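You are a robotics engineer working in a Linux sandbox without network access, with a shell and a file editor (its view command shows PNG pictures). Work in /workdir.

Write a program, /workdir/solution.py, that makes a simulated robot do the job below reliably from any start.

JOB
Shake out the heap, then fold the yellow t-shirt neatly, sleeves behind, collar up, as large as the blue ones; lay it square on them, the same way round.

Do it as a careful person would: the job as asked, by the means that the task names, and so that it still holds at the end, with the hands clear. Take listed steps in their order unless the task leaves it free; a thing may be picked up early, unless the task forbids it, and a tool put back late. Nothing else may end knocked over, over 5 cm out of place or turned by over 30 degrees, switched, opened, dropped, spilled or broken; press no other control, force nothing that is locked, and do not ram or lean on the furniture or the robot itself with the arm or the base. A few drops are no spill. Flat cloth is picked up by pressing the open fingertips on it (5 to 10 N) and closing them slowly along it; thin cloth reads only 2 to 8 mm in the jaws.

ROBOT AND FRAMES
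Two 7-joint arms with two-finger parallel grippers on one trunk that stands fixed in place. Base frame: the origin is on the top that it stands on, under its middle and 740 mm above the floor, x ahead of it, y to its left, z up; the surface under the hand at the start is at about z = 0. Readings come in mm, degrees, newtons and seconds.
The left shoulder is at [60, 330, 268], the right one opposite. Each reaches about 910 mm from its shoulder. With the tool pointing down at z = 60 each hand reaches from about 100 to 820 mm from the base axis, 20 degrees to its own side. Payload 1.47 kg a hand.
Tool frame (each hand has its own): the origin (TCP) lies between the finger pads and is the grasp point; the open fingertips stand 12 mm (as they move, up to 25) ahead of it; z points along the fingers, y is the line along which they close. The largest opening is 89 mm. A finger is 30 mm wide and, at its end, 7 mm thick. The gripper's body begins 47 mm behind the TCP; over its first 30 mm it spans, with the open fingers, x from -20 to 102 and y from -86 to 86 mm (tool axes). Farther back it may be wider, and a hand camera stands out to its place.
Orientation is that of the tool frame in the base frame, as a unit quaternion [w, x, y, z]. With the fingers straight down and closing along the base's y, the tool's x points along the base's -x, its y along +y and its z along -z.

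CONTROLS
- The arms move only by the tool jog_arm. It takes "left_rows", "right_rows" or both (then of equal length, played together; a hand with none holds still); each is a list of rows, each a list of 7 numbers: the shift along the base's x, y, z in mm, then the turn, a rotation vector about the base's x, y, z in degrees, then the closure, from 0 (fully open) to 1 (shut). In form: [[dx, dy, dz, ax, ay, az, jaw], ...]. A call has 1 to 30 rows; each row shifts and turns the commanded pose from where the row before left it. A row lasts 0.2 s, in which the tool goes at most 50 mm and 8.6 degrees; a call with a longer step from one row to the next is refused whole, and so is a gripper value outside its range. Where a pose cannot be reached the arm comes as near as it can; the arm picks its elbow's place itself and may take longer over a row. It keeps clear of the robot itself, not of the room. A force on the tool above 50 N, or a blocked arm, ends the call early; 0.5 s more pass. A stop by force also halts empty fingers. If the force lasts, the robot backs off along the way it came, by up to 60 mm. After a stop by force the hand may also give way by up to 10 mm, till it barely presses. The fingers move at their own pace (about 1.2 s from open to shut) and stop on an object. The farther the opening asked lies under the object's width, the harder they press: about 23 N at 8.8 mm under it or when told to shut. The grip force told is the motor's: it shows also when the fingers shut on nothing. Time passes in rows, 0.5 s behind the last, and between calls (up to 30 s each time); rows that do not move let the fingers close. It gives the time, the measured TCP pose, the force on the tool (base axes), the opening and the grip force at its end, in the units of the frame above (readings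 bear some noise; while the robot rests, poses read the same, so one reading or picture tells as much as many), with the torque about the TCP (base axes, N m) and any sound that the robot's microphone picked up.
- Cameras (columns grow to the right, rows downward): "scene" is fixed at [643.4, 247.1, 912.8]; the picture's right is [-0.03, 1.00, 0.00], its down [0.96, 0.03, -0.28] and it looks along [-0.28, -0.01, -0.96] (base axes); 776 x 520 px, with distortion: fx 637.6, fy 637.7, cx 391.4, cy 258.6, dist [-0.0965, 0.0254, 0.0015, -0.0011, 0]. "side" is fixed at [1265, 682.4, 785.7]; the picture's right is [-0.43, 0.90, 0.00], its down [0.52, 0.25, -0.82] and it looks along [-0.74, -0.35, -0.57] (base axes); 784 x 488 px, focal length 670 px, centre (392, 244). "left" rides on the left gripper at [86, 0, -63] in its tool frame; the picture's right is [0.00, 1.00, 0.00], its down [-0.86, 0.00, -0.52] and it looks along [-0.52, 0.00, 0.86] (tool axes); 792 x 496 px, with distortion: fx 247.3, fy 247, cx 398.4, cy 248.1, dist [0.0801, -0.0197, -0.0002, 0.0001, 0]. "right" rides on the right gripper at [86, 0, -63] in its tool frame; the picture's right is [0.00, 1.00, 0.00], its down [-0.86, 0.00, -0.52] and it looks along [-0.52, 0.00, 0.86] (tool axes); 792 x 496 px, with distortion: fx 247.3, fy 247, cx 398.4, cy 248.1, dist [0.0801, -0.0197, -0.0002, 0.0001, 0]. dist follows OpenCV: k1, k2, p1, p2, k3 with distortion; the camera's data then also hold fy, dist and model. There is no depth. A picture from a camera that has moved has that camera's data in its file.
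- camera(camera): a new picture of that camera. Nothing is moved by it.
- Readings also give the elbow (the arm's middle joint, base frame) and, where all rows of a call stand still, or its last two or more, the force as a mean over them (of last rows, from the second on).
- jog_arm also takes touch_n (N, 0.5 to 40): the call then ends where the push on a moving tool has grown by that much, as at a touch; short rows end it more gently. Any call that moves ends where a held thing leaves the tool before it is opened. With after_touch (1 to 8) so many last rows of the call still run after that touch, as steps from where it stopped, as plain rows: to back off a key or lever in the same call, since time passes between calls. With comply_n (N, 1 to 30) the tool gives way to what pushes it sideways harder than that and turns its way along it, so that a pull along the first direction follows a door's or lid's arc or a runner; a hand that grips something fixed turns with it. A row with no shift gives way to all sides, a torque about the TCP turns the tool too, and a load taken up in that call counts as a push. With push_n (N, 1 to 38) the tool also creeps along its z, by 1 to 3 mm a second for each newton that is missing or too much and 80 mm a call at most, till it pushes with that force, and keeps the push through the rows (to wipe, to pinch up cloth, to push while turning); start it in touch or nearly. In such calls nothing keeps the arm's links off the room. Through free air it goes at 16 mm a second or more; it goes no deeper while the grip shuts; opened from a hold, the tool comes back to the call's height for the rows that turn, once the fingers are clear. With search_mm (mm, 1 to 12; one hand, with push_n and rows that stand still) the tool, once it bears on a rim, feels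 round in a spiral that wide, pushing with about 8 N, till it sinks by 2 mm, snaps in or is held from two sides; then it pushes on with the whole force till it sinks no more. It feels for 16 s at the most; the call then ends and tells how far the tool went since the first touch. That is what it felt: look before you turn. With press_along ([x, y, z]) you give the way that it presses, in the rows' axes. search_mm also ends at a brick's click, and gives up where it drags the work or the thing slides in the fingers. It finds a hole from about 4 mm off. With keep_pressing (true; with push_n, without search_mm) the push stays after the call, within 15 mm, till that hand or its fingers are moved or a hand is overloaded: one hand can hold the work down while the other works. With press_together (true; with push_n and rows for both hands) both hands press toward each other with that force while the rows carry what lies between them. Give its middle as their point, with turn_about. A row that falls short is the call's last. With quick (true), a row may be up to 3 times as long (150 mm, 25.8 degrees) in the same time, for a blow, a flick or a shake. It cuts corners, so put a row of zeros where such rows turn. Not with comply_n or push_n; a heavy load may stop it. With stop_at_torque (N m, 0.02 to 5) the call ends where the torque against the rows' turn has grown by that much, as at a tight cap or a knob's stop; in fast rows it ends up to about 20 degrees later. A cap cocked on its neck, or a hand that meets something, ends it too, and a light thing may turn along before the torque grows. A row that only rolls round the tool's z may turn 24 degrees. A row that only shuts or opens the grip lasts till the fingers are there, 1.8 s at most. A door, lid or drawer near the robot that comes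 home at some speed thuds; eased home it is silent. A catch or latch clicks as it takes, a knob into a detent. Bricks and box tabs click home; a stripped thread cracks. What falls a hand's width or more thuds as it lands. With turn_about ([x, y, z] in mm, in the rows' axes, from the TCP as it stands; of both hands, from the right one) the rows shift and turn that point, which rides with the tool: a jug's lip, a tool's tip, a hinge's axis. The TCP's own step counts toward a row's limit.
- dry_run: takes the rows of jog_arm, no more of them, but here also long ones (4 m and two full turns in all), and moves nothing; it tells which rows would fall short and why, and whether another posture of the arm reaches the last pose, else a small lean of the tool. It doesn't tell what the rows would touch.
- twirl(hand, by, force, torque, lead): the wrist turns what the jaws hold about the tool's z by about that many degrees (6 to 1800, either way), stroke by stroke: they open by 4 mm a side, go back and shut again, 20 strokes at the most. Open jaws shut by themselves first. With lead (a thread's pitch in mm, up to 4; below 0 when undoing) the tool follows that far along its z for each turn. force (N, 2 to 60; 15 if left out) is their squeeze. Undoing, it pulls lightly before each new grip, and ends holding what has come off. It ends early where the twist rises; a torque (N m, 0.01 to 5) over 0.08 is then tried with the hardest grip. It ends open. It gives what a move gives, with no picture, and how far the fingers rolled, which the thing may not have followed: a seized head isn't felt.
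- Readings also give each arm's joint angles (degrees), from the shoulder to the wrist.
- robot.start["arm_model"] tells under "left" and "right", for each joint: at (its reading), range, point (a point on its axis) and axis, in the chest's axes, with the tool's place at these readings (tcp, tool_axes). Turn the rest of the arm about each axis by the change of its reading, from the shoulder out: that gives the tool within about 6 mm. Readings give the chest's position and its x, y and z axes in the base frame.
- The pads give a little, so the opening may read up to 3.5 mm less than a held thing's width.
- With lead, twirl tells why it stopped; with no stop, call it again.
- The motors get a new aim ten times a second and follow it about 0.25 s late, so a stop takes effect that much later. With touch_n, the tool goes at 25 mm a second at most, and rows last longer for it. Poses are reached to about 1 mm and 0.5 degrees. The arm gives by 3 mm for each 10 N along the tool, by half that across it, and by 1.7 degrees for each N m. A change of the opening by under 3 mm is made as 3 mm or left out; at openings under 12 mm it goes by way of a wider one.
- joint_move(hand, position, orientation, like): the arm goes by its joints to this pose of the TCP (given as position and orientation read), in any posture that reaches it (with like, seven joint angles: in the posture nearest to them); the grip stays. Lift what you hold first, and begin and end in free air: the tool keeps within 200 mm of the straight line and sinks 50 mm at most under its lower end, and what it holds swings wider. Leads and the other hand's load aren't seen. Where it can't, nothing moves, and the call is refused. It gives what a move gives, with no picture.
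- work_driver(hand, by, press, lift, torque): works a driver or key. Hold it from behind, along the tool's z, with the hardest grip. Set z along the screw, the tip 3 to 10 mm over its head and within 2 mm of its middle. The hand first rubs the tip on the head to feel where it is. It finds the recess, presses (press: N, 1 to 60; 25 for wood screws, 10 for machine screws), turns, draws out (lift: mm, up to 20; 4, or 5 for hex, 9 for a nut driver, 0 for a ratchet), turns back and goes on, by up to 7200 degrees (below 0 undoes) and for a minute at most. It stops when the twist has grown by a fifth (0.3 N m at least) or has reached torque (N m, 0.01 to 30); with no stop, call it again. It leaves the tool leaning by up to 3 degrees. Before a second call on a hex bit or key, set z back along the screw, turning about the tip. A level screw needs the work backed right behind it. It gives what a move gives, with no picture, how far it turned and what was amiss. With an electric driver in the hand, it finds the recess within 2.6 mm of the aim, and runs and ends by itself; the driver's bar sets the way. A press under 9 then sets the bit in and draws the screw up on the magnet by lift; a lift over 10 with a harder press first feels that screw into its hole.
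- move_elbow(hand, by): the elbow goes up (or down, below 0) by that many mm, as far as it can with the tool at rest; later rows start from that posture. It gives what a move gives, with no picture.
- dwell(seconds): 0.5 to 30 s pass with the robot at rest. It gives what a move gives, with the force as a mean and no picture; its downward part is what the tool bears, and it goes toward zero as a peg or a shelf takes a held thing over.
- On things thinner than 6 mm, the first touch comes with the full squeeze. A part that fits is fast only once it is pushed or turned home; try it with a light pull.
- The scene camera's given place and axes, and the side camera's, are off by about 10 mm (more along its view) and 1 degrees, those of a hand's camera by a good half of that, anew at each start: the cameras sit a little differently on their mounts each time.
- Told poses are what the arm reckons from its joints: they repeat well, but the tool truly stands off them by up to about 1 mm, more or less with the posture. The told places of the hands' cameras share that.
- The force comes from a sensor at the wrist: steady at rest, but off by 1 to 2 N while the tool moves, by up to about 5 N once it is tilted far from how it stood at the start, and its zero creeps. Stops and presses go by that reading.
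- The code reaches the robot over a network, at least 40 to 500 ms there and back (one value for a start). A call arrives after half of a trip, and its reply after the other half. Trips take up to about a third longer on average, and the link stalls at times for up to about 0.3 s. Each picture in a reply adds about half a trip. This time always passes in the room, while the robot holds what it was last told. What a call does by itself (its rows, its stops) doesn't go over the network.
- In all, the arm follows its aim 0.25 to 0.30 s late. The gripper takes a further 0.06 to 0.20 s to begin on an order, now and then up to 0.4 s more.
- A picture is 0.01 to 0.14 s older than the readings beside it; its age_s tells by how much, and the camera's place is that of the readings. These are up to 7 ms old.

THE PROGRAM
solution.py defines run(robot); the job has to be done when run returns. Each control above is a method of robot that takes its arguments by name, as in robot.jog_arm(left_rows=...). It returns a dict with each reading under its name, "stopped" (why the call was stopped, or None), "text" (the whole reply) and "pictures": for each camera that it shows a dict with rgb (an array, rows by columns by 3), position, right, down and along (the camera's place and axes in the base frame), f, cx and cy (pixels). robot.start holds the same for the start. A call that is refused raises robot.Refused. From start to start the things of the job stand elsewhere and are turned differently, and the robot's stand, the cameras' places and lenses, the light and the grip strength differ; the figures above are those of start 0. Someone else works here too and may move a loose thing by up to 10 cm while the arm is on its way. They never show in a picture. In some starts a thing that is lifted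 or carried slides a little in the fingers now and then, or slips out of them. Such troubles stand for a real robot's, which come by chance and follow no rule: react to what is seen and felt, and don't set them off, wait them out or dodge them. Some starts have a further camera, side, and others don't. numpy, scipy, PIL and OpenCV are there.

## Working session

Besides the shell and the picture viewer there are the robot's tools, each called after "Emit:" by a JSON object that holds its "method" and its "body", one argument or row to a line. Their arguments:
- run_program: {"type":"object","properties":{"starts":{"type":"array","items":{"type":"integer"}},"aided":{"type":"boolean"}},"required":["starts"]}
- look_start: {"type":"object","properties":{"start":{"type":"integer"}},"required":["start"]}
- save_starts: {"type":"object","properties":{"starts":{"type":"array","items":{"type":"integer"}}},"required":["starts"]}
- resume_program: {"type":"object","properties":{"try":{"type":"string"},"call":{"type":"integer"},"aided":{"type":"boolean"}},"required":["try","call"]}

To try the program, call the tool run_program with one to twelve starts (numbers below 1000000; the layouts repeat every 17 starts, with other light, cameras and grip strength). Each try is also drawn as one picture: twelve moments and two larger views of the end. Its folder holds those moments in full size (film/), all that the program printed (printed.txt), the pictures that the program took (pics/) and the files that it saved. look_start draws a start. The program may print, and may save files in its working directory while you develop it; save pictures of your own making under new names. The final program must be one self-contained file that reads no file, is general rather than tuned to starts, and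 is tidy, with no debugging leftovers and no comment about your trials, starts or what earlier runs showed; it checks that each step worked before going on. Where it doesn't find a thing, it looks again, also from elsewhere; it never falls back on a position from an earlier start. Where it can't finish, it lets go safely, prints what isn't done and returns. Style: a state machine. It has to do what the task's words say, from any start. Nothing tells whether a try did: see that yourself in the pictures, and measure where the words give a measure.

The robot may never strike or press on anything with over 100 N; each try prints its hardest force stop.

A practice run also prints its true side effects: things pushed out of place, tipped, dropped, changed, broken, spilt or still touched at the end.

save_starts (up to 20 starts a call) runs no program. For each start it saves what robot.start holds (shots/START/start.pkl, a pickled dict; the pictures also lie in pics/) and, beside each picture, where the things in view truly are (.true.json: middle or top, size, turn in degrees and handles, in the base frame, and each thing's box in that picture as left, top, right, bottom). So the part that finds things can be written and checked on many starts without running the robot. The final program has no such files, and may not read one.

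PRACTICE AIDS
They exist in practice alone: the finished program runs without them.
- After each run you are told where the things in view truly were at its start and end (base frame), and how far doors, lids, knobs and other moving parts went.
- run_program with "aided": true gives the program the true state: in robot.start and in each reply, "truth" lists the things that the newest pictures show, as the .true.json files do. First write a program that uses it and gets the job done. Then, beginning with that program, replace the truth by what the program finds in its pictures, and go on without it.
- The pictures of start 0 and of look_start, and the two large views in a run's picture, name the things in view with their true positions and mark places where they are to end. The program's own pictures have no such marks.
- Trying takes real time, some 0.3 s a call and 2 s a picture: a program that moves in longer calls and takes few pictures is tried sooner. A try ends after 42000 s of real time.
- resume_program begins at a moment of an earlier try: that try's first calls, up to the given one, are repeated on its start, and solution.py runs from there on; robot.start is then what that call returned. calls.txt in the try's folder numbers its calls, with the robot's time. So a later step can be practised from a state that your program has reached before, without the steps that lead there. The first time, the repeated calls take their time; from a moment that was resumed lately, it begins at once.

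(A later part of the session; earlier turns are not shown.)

```bash
cd /workdir; python dev/sheet.py 5 380 'runs/007_start2/c*.jpg'; cp /tmp/m.jpg /tmp/m2.jpg; python dev/sheet.py 5 380 'runs/007_start3/c*.jpg'; grep "SEE\|HOLD\|FOLDS\|PACKET" runs/007_start2/printed.txt | cut -c1-190
```

```text
  SEE 1 area 32840 open 0 flat 0 face 0 [] contrast 0.000 None TRUE open 0.18 top 131.0 cross 8
  HOLD one {'r': [352.0, -159.0]} spot [ 640. -122.] 180 top 548 strain [0.0] 2s
  SEE 2 area 57192 open 0 flat 0 face 0 [] contrast 0.000 None TRUE open 0.32 top 54.0 cross -25
  HOLD one {'r': [239.0, -115.0]} spot [ 640. -122.] 180 top 548 strain [0.0] 1s
  SEE 3 area 73616 open 0 flat 0 face 0 [] contrast 0.000 None TRUE open 0.41 top 42.0 cross 6
  HOLD HS {'l': [226.0, -54.0], 'r': [610.0, -127.0]} spot [531.  25.] 228 top 410 strain [2.6, 0.0] 3s
  SEE 4 area 132876 open 0 flat 0 face 0 [64.1 -1.6  0.4 36.3 20.6] contrast 0.000 ([685.0, -85.0], 178) TRUE open 0.73 top 48.0 cross -0
  HOLD AA {'l': [290.0, 71.0], 'r': [284.0, -213.0]} spot [531.  67.] 228 top 438 strain [2.4, 0.2] 4s
  SEE 5 area 145588 open 0 flat 0 face 0 [20.8  4.   9.1 13.1 13.6] contrast 0.000 ([185.0, -155.0], 36) TRUE open 0.78 top 36.0 cross -85
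  HOLD SS {'l': [350.0, 198.0], 'r': [565.0, -112.0]} spot [467.  87.] 240 top 410 strain [4.8, 0.3] 3s
  SEE 6 area 132248 open 0 flat 0 face 0 [63.5  0.5  9.6  1.7 21. ] contrast 0.000 ([341.0, -236.0], 64) TRUE open 0.71 top 38.0 cross -94
  HOLD HH {'l': [216.0, -146.0], 'r': [492.0, -287.0]} spot [575. -17.] 216 top 414 strain [1.8, 0.0] 5s
  SEE 7 area 118096 open 0 flat 0 face 0 [] contrast 0.000 None TRUE open 0.64 top 55.0 cross -54
  HOLD SS {'l': [262.0, 38.0], 'r': [554.0, -250.0]} spot [531.  25.] 228 top 410 strain [3.1, 0.0] 3s
  SEE 8 area 128424 open 0 flat 0 face 0 [65.1  0.2 10.6  1.6 23.1] contrast 0.000 ([363.0, -271.0], 53) TRUE open 0.69 top 39.0 cross -91
  HOLD HH {'l': [260.0, -159.0], 'r': [501.0, -342.0]} spot [574.  26.] 216 top 475 strain [9.0, 0.0] 4s
  SEE 9 area 127364 open 0 flat 0 face 0 [65.4  0.9 11.3  4.7 23.7] contrast 0.000 ([367.0, -279.0], 53) TRUE open 0.69 top 39.0 cross -86
  HOLD HH {'l': [275.0, -162.0], 'r': [501.0, -350.0]} spot [575. -17.] 216 top 414 strain [3.3, 0.0] 4s
  FOLDS {1: 105} FOLD_SIDE [[162.0, 14.0], [210.0, 334.0]] TRUE open 0.8 top 28.0 cross 127
  SEE 11 area 148324 open 1 flat 1 face 1 [14.5  0.5  9.2  8.1 12. ] contrast 0.020 ([580.0, -7.0], 218) TRUE open 0.8 top 28.0 cross 127
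  SEE 11 area 126484 open 0 flat 0 face 0 [26.3 -0.6 22.9  8.7 24.2] contrast 0.000 ([587.0, -26.0], 211) TRUE open 0.68 top 53.0 cross 90
  HOLD HH {'l': [503.0, 53.0], 'r': [625.0, -136.0]} spot [574.  26.] 216 top 475 strain [7.8, 0.0] 3s
  FOLDS {1: 105} FOLD_SIDE [[158.0, 38.0], [208.0, 334.0]] TRUE open 0.82 top 46.0 cross 124
  SEE 13 area 153336 open 1 flat 1 face 1 [12.9  1.9  8.8  5.7  9.3] contrast 0.027 ([583.0, 35.0], 219) TRUE open 0.82 top 46.0 cross 124
  FOLDS {1: 105} FOLD_SIDE [[163.0, 30.0], [171.0, 334.0]] TRUE open 0.82 top 46.0 cross 124
  FOLDS {1: 105} FOLD_SIDE [[141.0, 406.0]] TRUE open 0.78 top 44.0 cross 95
  FOLDS {1: 125, -1: 85} FOLD_SIDE [[164.0, 38.0], [241.0, 342.0]] TRUE open 0.77 top 33.0 cross 96
  FOLDS {1: 124, -1: 85} FOLD_SIDE [[127.0, 30.0]] TRUE open 0.6 top 44.0 cross 67
  FOLDS {1: 124, -1: 85} SHAKE_OUT  TRUE open 0.57 top 41.0 cross 33
  SEE 18 area 105504 open 0 flat 0 face 0 [] contrast 0.000 None TRUE open 0.56 top 41.0 cross 32
  HOLD one {'r': [203.0, -96.0]} spot [ 640. -122.] 180 top 548 strain [0.0] 1s
```

View /tmp/m2.jpg

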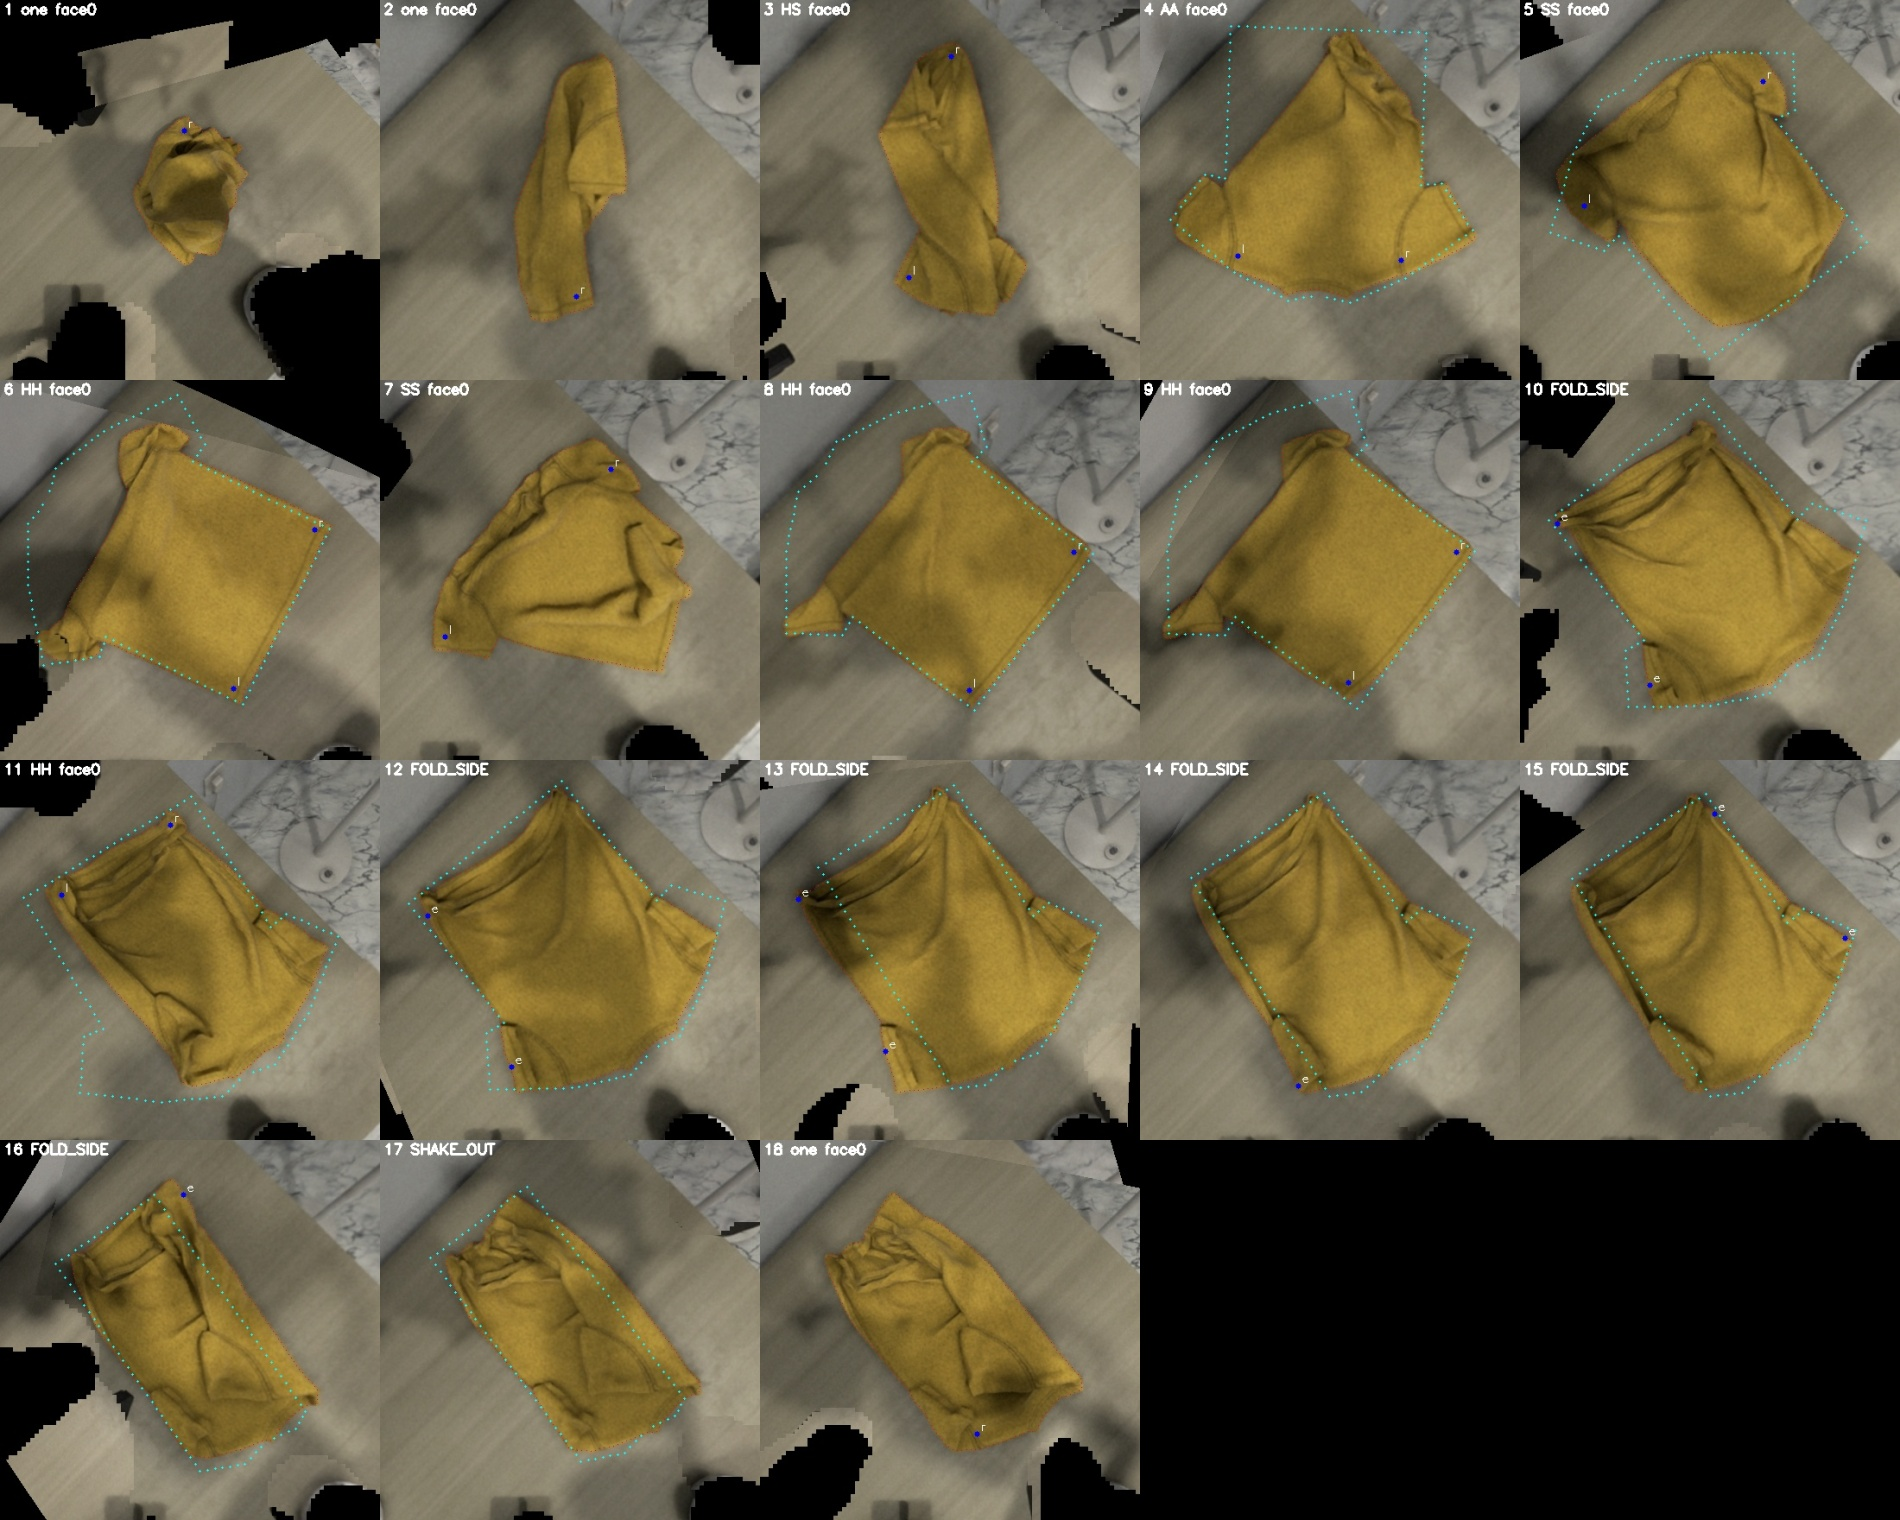

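View /tmp/m.jpg

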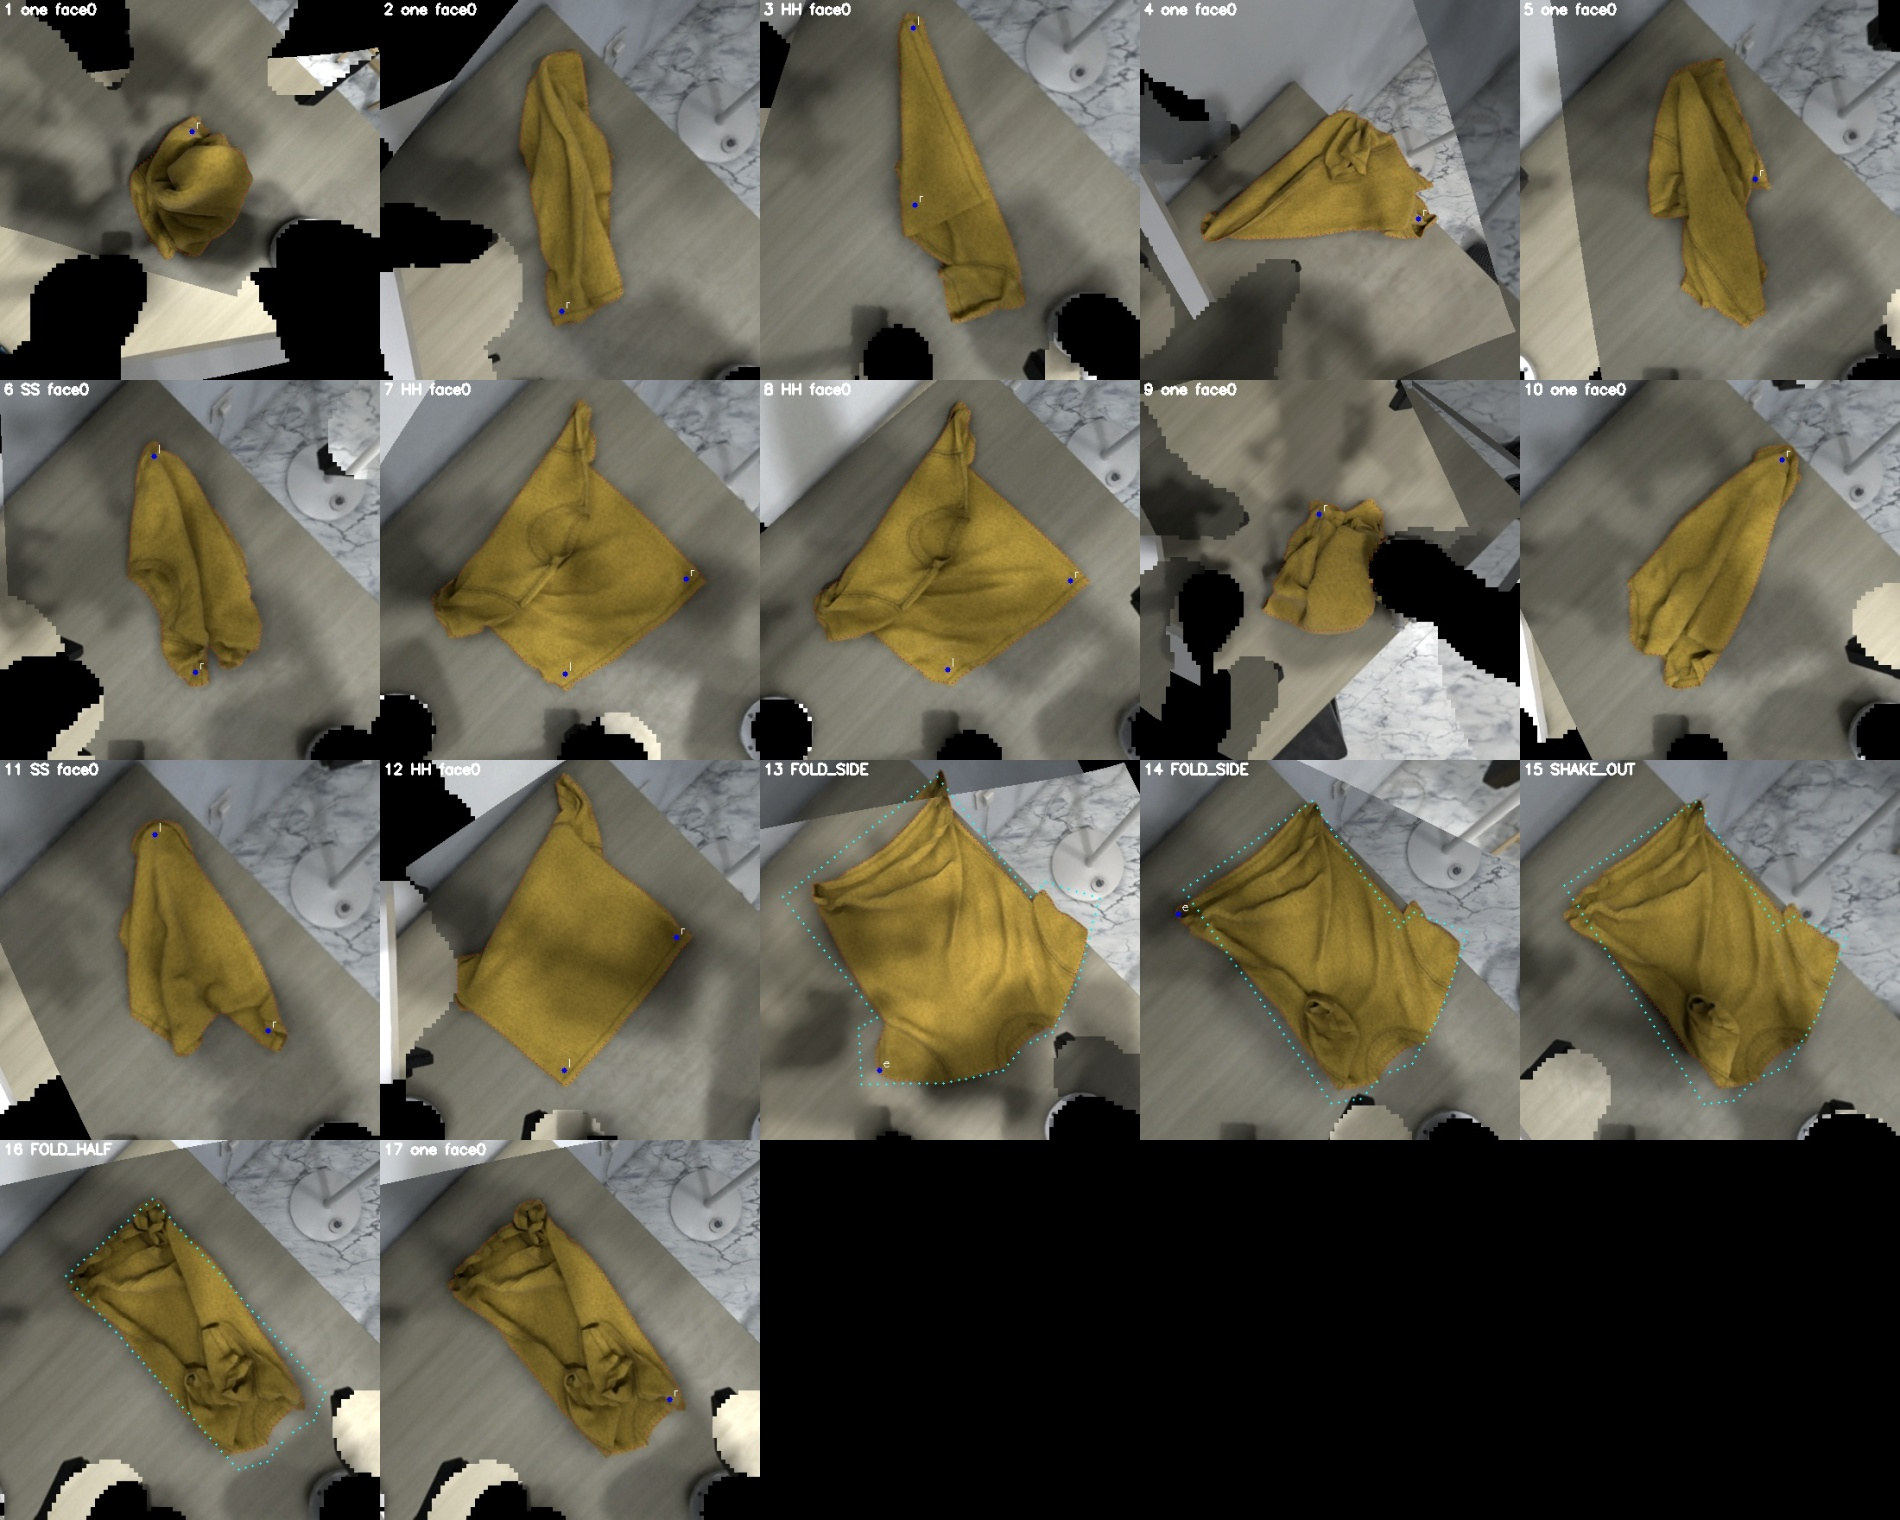

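```bash
cd /workdir; sed -n 98,108p runs/007_start1/calls.txt; grep -n "^9[7-9] \|^10[0-4] " runs/007_start1/printed.txt | cut -c1-170; echo; sed -n 86,93p runs/007_start2/calls.txt;  grep "^8[5-9] \|^9[0-1] " runs/007_start2/printed.txt | cut -c1-170; sed -n 120,127p runs/007_start2/calls.txt;  grep "^12[0-5] " runs/007_start2/printed.txt | cut -c1-170; ls shots; python - <<'E'
import sys; sys.path.insert(0,'dev')
from lib import *
for run,n in(('007_start1',5),('007_start2',4),('007_start2',6)):
    r=list(recs(f'runs/{run}/seen.pkl'))[n-1]; print(r[0],r[-1])
E
```

```text
98 218.7 s camera
99 218.9 s camera
100 219.2 s camera
101 225.9 s joint_move
102 229.1 s joint_move
103 231.0 s jog_arm
104 238.3 s jog_arm
105 241.8 s jog_arm
106 243.8 s jog_arm
107 244.0 s camera
108 248.9 s jog_arm
119:97 camera right  | think 0.0 real 1/2440 t 218.6(+0.0) 
120:98 camera left  | think 0.0 real 2/2441 t 218.6(+0.0) 
121:99 camera scene  | think 0.0 real 2/2443 t 218.6(+0.0) 
125:100 joint_move left  | think 4.3 real 14/2461 t 225.9(+7.3)  l[675, 466, 137] w89.0 f1 r[304, 64, 267] w89.0 f0 dq 2
126:101 joint_move right  | think 0.0 real 7/2469 t 229.1(+3.2)  l[675, 466, 137] w89.0 f0 r[555, 179, 137] w89.0 f0 dq 1
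127:102 jog_arm 6  | think 0.2 real 5/2473 t 231.0(+1.9)  l[674, 471, 41] w41.6 f1 r[554, 183, 41] w41.9 f0
128:103 jog_arm 9 push | think 0.0 real 126/2599 t 238.3(+7.3)  l[665, 460, 28] w2.6 f7 r[552, 201, 28] w2.9 f7
129:104 jog_arm 13  | think 0.0 real 63/2662 t 241.8(+3.5)  l[771, 364, 487] w2.6 f3 r[718, 104, 480] w2.9 f1

86 181.8 s camera
87 182.0 s camera
88 182.2 s camera
89 190.6 s joint_move
90 194.6 s joint_move
91 196.7 s jog_arm
92 204.0 s jog_arm
93 208.0 s jog_arm
85 camera right  | think 0.0 real 2/1721 t 181.7(+0.0) 
86 camera left  | think 0.0 real 2/1723 t 181.7(+0.0) 
87 camera scene  | think 0.0 real 2/1725 t 181.7(+0.0) 
88 joint_move left  | think 4.8 real 19/1749 t 190.6(+8.9)  l[289, 75, 138] w88.8 f0 r[356, -163, 464] w88.8 f1 dq 1
89 joint_move right  | think 0.0 real 10/1759 t 194.6(+4.0)  l[290, 75, 138] w88.8 f0 r[279, -209, 137] w88.8 f1 dq 0
90 jog_arm 6  | think 0.1 real 6/1766 t 196.7(+2.1)  l[292, 74, 40] w41.9 f0 r[282, -209, 41] w41.9 f0
91 jog_arm 9 push | think 0.0 real 162/1927 t 204.0(+7.3)  l[309, 69, 28] w3.3 f7 r[297, -200, 28] w2.3 f8
120 269.0 s camera
121 269.2 s camera
122 276.7 s joint_move
123 278.9 s joint_move
124 281.0 s joint_move
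125 282.9 s jog_arm
126 290.2 s jog_arm
127 292.2 s jog_arm
120 camera scene  | think 0.0 real 2/2831 t 268.7(+0.0) 
121 joint_move left  | think 5.3 real 19/2855 t 276.7(+8.0)  l[144, -51, 173] w88.8 f0 r[293, -132, 486] w88.8 f0 dq 2
122 joint_move left  | think 0.0 real 6/2861 t 278.9(+2.2)  l[217, -147, 138] w88.8 f0 r[292, -132, 486] w88.8 f0 dq 3
123 joint_move right  | think 0.0 real 6/2867 t 281.0(+2.1)  l[217, -147, 138] w88.8 f0 r[491, -288, 138] w88.8 f0 dq 1
124 jog_arm 6  | think 0.1 real 11/2879 t 282.9(+1.9)  l[214, -143, 41] w41.6 f0 r[494, -286, 41] w42.2 f0
125 jog_arm 9 push | think 0.0 real 181/3060 t 290.2(+7.3)  l[229, -138, 28] w1.7 f9 r[495, -269, 27] w3.3 f7
0
1
10
11
12
13
14
15
16
17
18
19
2
20
21
22
23
24
25
26
27
28
29
3
30
31
32
33
4
5
6
7
8
9
HH face0 {'name': 'yellow t-shirt', 'centre': [421.0, 407.0, 7.0], 'corners': [[694.0, 495.0, 2.0], [406.0, 662.0, 3.0], [203.0, 211.0, 4.0], [562.0, 173.0, 4.0]], 'top_z': 29.0, 'own_corners': [[694.0, 495.0, 2.0], [562.0, 173.0, 4.0], [203.0, 211.0, 4.0], [388.0, 638.0, 4.0]], 'lies_open': 0.71, 'neck': [375.0, 394.0, 2.0]}
AA face0 {'name': 'yellow t-shirt', 'centre': [445.0, -83.0, 6.0], 'corners': [[341.0, -340.0, 3.0], [695.0, -117.0, 3.0], [365.0, 189.0, 2.0], [228.0, -116.0, 2.0]], 'top_z': 48.0, 'own_corners': [[531.0, -151.0, 5.0], [612.0, -175.0, 19.0], [329.0, -333.0, 11.0], [359.0, 177.0, 1.0]], 'lies_open': 0.73, 'neck': [243.0, -63.0, 2.0]}
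HH face0 {'name': 'yellow t-shirt', 'centre': [440.0, -30.0, 9.0], 'corners': [[500.0, -306.0, 12.0], [664.0, 18.0, 9.0], [290.0, 176.0, 9.0], [190.0, -152.0, 2.0]], 'top_z': 38.0, 'own_corners': [[190.0, -152.0, 2.0], [500.0, -306.0, 12.0], [634.0, 18.0, 1.0], [281.0, 155.0, 1.0]], 'lies_open': 0.71, 'neck': [472.0, 11.0, 19.0]}
```

```bash
cd /workdir; mkdir -p q q/done; cat > dev/lab.py <<'E'
"""resume experiments: the next file in /workdir/q is run"""
import sys,os; sys.path.insert(0,'/workdir/dev')
import lib,traceback
from lib import *
from aid import Logged,chart_picture
class Wrap:
    def __init__(s,robot,n):
        s.r=robot; s.Refused=robot.Refused; s.start={**start(n),**{k:v for k,v in robot.start.items() if k!='pictures'}}
    def __getattr__(s,name): return getattr(s.r,name)
class Lab:
    def __init__(s,robot,n):
        s.robot=Logged(Wrap(robot,n)); s.robot.t=s.robot.start.get('time',0); s.body=Body(s.robot); s.room=Room(*ROOMS[n%17]); s.k=0
        s.room.pile=Box([-900,-900,0],0,(215,244),41)
        for h in HANDS: s.body.opening[h]=0.0 if s.body.width(h)<12 else WIDEST if s.body.width(h)>85 else s.body.width(h)
        s._h=None
    @property
    def handler(s):
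        if s._h is None: s._h=Handler(s.body,s.room)
        return s._h
    def view(s,camera): return Handler.view(s,camera)
    def rows(s,hands=HANDS): return Rows(s.body,list(hands))
    def grip(s,tag=''):
        print('  GRIP',tag,*['%s w%.1f g%.0f z%.1f f%s'%(h[0],s.body.width(h),s.body.now[h+'_gripper_force'],s.body.pose(h)[0][2],np.array(s.body.now[h+'_force'])) for h in HANDS],flush=True)
    def snap(s,tag,cameras=HANDS):
        out=[]
        for c in cameras:
            v=s.view(c); s.k+=1; cv2.imwrite(f'p{s.k:02d}_{tag}_{c}.jpg',v.rgb[...,::-1],[1,93]); out.append(v)
        return out
    def chart(s,tag,views,centre,half=330,height=4,marks=()):
        c=Chart(np.array(centre,float),half,views,s.room,height,step=max(half/220,.7)); s.k+=1
        im=chart_picture(c,None,marks); cv2.putText(im,tag,(4,16),0,.55,(255,255,255),2); cv2.imwrite(f'c{s.k:02d}_{tag}.jpg',im); return c
    def edge(s,hand,point,outward,view=None):
        """the true edge near a point, from the hand's picture"""
        view=view or s.view(hand); t=np.arange(-30,30,.5); across=np.cross(UP,outward)
        pts=at_height(point,3)+t[None,:,None]*outward+np.arange(-10,11,5)[:,None,None]*across
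        y=cv2.remap(yellowness(view.rgb),view.project(pts),None,cv2.INTER_LINEAR)>0
        d=np.median(y.sum(1))*.5-30; print('  edge',hand,d); return at_height(point,0)+d*outward
    def frame_for(s,hand,outward,roll=0.,pitch=0.):
        """tool down, closing across an edge, nearest to the present yaw; roll lowers the outer finger"""
        now=bearing(s.body.pose(hand)[1][:,0]); yaw=now+wrap(2*(bearing(outward)+90-now))/2
        return spin(np.radians(pitch)*tool_down(yaw)[:,1])@tool_down(yaw,roll,bearing(-outward))
def run(robot):
    for f in sorted(glob.glob('/workdir/q/*.py')):
        g=f.replace('/q/','/q/done/')
        try: os.rename(f,g)
        except OSError: continue
        print('EXPERIMENT',os.path.basename(f),time.strftime('%H:%M:%S'))
        env=dict(globals()); env['robot']=robot
        try: exec(open(g).read(),env)
        except Exception: traceback.print_exc(file=sys.stdout)
        print('END',time.strftime('%H:%M:%S')); return
E
cat > solution.py <<'E'
import sys; sys.path.insert(0,'/workdir/dev')
from lab import run
E
cat > q/01.py <<'E'
# which start is this? tell by the left hand's place
p=robot.start['left_position']; print(p,robot.start.keys())
n=1 if p[0]>600 else 2
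L=Lab(robot,n); v=L.snap('hover'); print(robot.start.get('truth'))
E
cp q/01.py q/02.py; cp q/01.py q/03.py
```

```text
(no output)
```

Emit:
{"method": "resume_program", "body": {
  "try": "007_start1",
  "call": 102,
  "aided": true
}}

```text
start 1: the program ran to its end; ended at 230 s after 2 calls; force stops 0; side effects: none; picture: runs/008_start1/film.png
truly, at the start (base frame, mm): yellow t-shirt middle [520.0, 458.0, 35.0], its own corners (two of the hem, then the upper outer ends) [[588.0, 416.0, 2.0], [509.0, 435.0, 1.0], [551.0, 553.0, 1.0], [539.0, 365.0, 3.0]], the middle of its top edge [462.0, 547.0, 2.0], 18% lying open; folded blue t-shirt middle [287.0, 59.0, 31.0], turned 74.0 degrees; folded blue t-shirt middle [288.0, 55.0, 10.0], turned 71.0 degrees
truly, at the end (base frame, mm): yellow t-shirt middle [421.0, 407.0, 7.0], its own corners (two of the hem, then the upper outer ends) [[694.0, 495.0, 2.0], [562.0, 173.0, 4.0], [203.0, 211.0, 4.0], [388.0, 638.0, 4.0]], the middle of its top edge [375.0, 394.0, 2.0], 71% lying open; folded blue t-shirt middle [287.0, 59.0, 31.0], turned 74.0 degrees; folded blue t-shirt middle [288.0, 55.0, 10.0], turned 71.0 degrees
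EXPERIMENT 01.py 05:18:52
[675.0, 465.7, 137.1] dict_keys(['stopped', 'text', 'time', 'left_position', 'left_orientation', 'left_force', 'left_ft_torque', 'left_width', 'left_gripper_force', 'left_joint angles', 'left_elbow', 'right_position', 'right_orientation', 'right_force', 'right_ft_torque', 'right_width', 'right_gripper_force', 'right_joint angles', 'right_elbow', 'chest position', 'chest axes', 'truth', 'pictures', 'arm_model'])
clock 05:18:52
1 camera left  | think 0.0 real 2/2 t 229.1(+0.0) 
2 camera right  | think 0.0 real 2/3 t 229.1(+0.0) 
[{'name': 'yellow t-shirt', 'centre': [421.0, 407.0, 7.0], 'corners': [[694.0, 495.0, 2.0], [406.0, 662.0, 3.0], [203.0, 211.0, 4.0], [562.0, 173.0, 4.0]], 'top_z': 29.0, 'own_corners': [[694.0, 495.0, 2.0], [562.0, 173.0, 4.0], [203.0, 211.0, 4.0], [388.0, 638.0, 4.0]], 'lies_open': 0.71, 'neck': [375.0, 394.0, 2.0]}, {'name': 'folded blue t-shirt', 'centre': [287.0, 59.0, 31.0], 'size': [215.0, 244.0, 21.0], 'yaw': 74.0, 'tilt': 0, 'foot_top_z': [21.0, 41.0]}, {'name': 'folded blue t-shirt', 'centre': [288.0, 55.0, 10.0], 'size': [215.0, 244.0, 21.0], 'yaw': 71.0, 'tilt': 0, 'foot_top_z': [-2.0, 22.0]}]
END 05:18:55
```

Emit:
{"method": "resume_program", "body": {
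  "try": "007_start2",
  "call": 90,
  "aided": true
}}

```text
start 2: the program ran to its end; ended at 192 s after 2 calls; force stops 0; side effects: none; picture: runs/009_start2/film.png
truly, at the start (base frame, mm): yellow t-shirt middle [259.0, -173.0, 35.0], its own corners (two of the hem, then the upper outer ends) [[189.0, -212.0, 2.0], [245.0, -152.0, 1.0], [328.0, -246.0, 1.0], [169.0, -144.0, 3.0]], the middle of its top edge [365.0, -165.0, 2.0], 18% lying open; comb set box middle [428.0, 11.0, 713.0], turned -45.0 degrees
truly, at the end (base frame, mm): yellow t-shirt middle [651.0, -167.0, 5.0], its own corners (two of the hem, then the upper outer ends) [[670.0, -213.0, -142.0], [645.0, -164.0, 37.0], [639.0, -216.0, 1.0], [502.0, -214.0, 22.0]], the middle of its top edge [542.0, -220.0, 10.0], 21% lying open
EXPERIMENT 02.py 05:43:38
[289.9, 74.5, 137.4] dict_keys(['stopped', 'text', 'time', 'left_position', 'left_orientation', 'left_force', 'left_ft_torque', 'left_width', 'left_gripper_force', 'left_joint angles', 'left_elbow', 'right_position', 'right_orientation', 'right_force', 'right_ft_torque', 'right_width', 'right_gripper_force', 'right_joint angles', 'right_elbow', 'chest position', 'chest axes', 'truth', 'pictures', 'arm_model'])
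clock 05:43:38
1 camera left  | think 0.0 real 2/2 t 191.9(+0.0) 
2 camera right  | think 0.0 real 2/3 t 191.9(+0.0) 
[{'name': 'yellow t-shirt', 'centre': [651.0, -167.0, 5.0], 'corners': [[774.0, -181.0, -68.0], [711.0, -87.0, 14.0], [513.0, -136.0, 24.0], [576.0, -279.0, 25.0]], 'top_z': 57.0, 'own_corners': [[670.0, -213.0, -142.0], [645.0, -164.0, 37.0], [639.0, -216.0, 1.0], [502.0, -214.0, 22.0]], 'lies_open': 0.21, 'neck': [542.0, -220.0, 10.0]}]
END 05:43:41
```

```bash
ls /workdir/q /workdir/runs | tail -12
```

```text
006_start5
006_start6
006_start7
006_start9
007_start0
007_start1
007_start14
007_start2
007_start3
007_start9
008_start1
009_start2
```

```bash
cd /workdir; rm q/03.py; cat >> dev/lab.py <<'E'
F1=Frame([628,334,0],157.7)
def pinch(L,spec,close,force=7,rest=3,snap=True):
    """spec: hand -> dict(at, out, opening, margin, roll, along) ; close: openings of the closing rows"""
    hover={}
    for h,p in spec.items():
        out=p['out']; p['frame']=L.frame_for(h,np.cross(UP,out) if p.get('along') else out,p.get('roll',0),p.get('pitch',0))
        hover[h]=(at_height(p['at'],85),p['frame'])
    L.rows(spec).to(hover,240,{h:p['opening'] for h,p in spec.items()},2).play()
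    near={}
    for h,p in spec.items():
        e=L.edge(h,p['at'],p['out']); mid=e+p['out']*(p['margin']-(15 if p.get('along') else p['opening']/2)); near[h]=(at_height(mid,p.get('z',4)+9),p['frame'])
    L.rows(spec).to(near,120).play()
    r=L.rows(spec).rest(rest); n=len(close)
    for k,gap in enumerate(close):
        r.by({h:-p['out']*p['opening']/2*p.get('shift',.8)*(not p.get('along'))/n for h,p in spec.items()},opening=float(gap))
    r.play(push_n=force,press_along=[0,0,-1]); L.grip('shut')
    if snap: L.snap('shut',spec)
E
cat > q/10.py <<'E'
L=Lab(robot,1)
spec={'left':dict(at=F1.at([172,30]),out=F1.side,opening=30,margin=5,roll=4),'right':dict(at=F1.at([-172,130]),out=-F1.side,opening=30,margin=5,roll=4)}
pinch(L,spec,[0])
L.rows().by(50*UP,150).play(); L.grip('up'); L.snap('up',HANDS+('side',))
E
cat > q/11.py <<'E'
L=Lab(robot,1)
spec={'left':dict(at=F1.at([172,30]),out=F1.side,opening=30,margin=5,roll=0),'right':dict(at=F1.at([-172,130]),out=-F1.side,opening=30,margin=5,roll=0,along=1)}
pinch(L,spec,[22,14,0])
L.rows().by(50*UP,150).play(); L.grip('up'); L.snap('up',HANDS+('side',))
E
python -c "
import sys; sys.path.insert(0,'dev')
from lab import *
print(F1.at([172,0]),F1.at([-172,0]))"
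```

```text
[693.3 493.1   0. ] [562.7 174.9   0. ]
```

Emit:
{"method": "resume_program", "body": {
  "try": "007_start1",
  "call": 102
}}

```text
start 1: the program ran to its end; ended at 239 s after 11 calls; force stops 0; side effects: child tee is still touched; picture: runs/010_start1/film.png
truly, at the start (base frame, mm): yellow t-shirt middle [520.0, 458.0, 35.0], its own corners (two of the hem, then the upper outer ends) [[588.0, 416.0, 2.0], [509.0, 435.0, 1.0], [551.0, 553.0, 1.0], [539.0, 365.0, 3.0]], the middle of its top edge [462.0, 547.0, 2.0], 18% lying open; folded blue t-shirt middle [287.0, 59.0, 31.0], turned 74.0 degrees; folded blue t-shirt middle [288.0, 55.0, 10.0], turned 71.0 degrees
truly, at the end (base frame, mm): yellow t-shirt middle [423.0, 407.0, 14.0], its own corners (two of the hem, then the upper outer ends) [[686.0, 476.0, 56.0], [551.0, 185.0, 9.0], [203.0, 211.0, 4.0], [392.0, 639.0, 4.0]], the middle of its top edge [375.0, 394.0, 2.0], 66% lying open; folded blue t-shirt middle [287.0, 59.0, 31.0], turned 74.0 degrees; folded blue t-shirt middle [288.0, 55.0, 10.0], turned 71.0 degrees
EXPERIMENT 10.py 05:45:49
clock 05:45:49
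1 jog_arm 5  | think 0.0 real 6/6 t 231.5(+2.4)  l[666, 506, 110] w30.4 f1 r[442, 222, 110] w30.1 f0
2 camera left  | think 0.0 real 2/7 t 231.5(+0.0) 
  edge left -1.5
3 camera right  | think 0.0 real 2/9 t 231.5(+0.0) 
  edge right 15.5
4 jog_arm 4  | think 0.0 real 11/20 t 234.3(+2.8)  l[661, 496, 39] w30.4 f1 r[440, 219, 38] w30.1 f0
5 jog_arm 4 push | think 0.0 real 29/50 t 236.3(+2.0)  l[657, 485, 30] w2.9 f2 r[444, 230, 29] w1.9 f0
  GRIP shut l w2.9 g23 z4.6 f[-0.1 -0.6  1.4] r w1.9 g23 z3.8 f[-0.1  0.  -0.1]
6 camera left  | think 0.0 real 4/54 t 236.3(+0.0) 
7 camera right  | think 0.0 real 6/60 t 236.3(+0.0) 
8 jog_arm 2  | think 0.0 real 22/82 t 237.9(+1.6)  l[657, 485, 79] w2.9 f1 r[444, 229, 78] w1.9 f1
  GRIP up l w2.9 g23 z54.5 f[ 0.  -0.6  0.1] r w1.9 g23 z53.0 f[-0.1  0.4 -0.9]
9 camera left  | think 0.0 real 5/87 t 237.9(+0.0) 
10 camera right  | think 0.0 real 6/93 t 237.9(+0.0) 
11 camera side  | think 0.0 real 6/99 t 237.9(+0.0) 
END 05:47:29
```

```bash
cd /workdir; cat > dev/ms.py <<'E'
"""python dev/ms.py COLS WIDTH 'glob[:x0,y0,x1,y1]' ..."""
import sys,glob,cv2,numpy as np
from pm import mont
items=[]
for a in sys.argv[3:]:
    g,*crop=a.split(':')
    for f in sorted(glob.glob('/workdir/runs/'+g)):
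        im=cv2.imread(f)
        if crop and 'side' not in f and 'scene' not in f: x0,y0,x1,y1=map(int,crop[0].split(',')); im=im[y0:y1,x0:x1]
        items.append((np.clip(im*min(115/np.median(im),2.5),0,255).astype('u1'),f.split('/runs/')[1][:3]+' '+f.split('/')[-1][:-4]))
mont(items,int(sys.argv[1]),int(sys.argv[2]))
E
python dev/ms.py 3 640 '010*/p*.jpg:200,180,600,496' '008*/p*.jpg'
```

```text
(no output)
```

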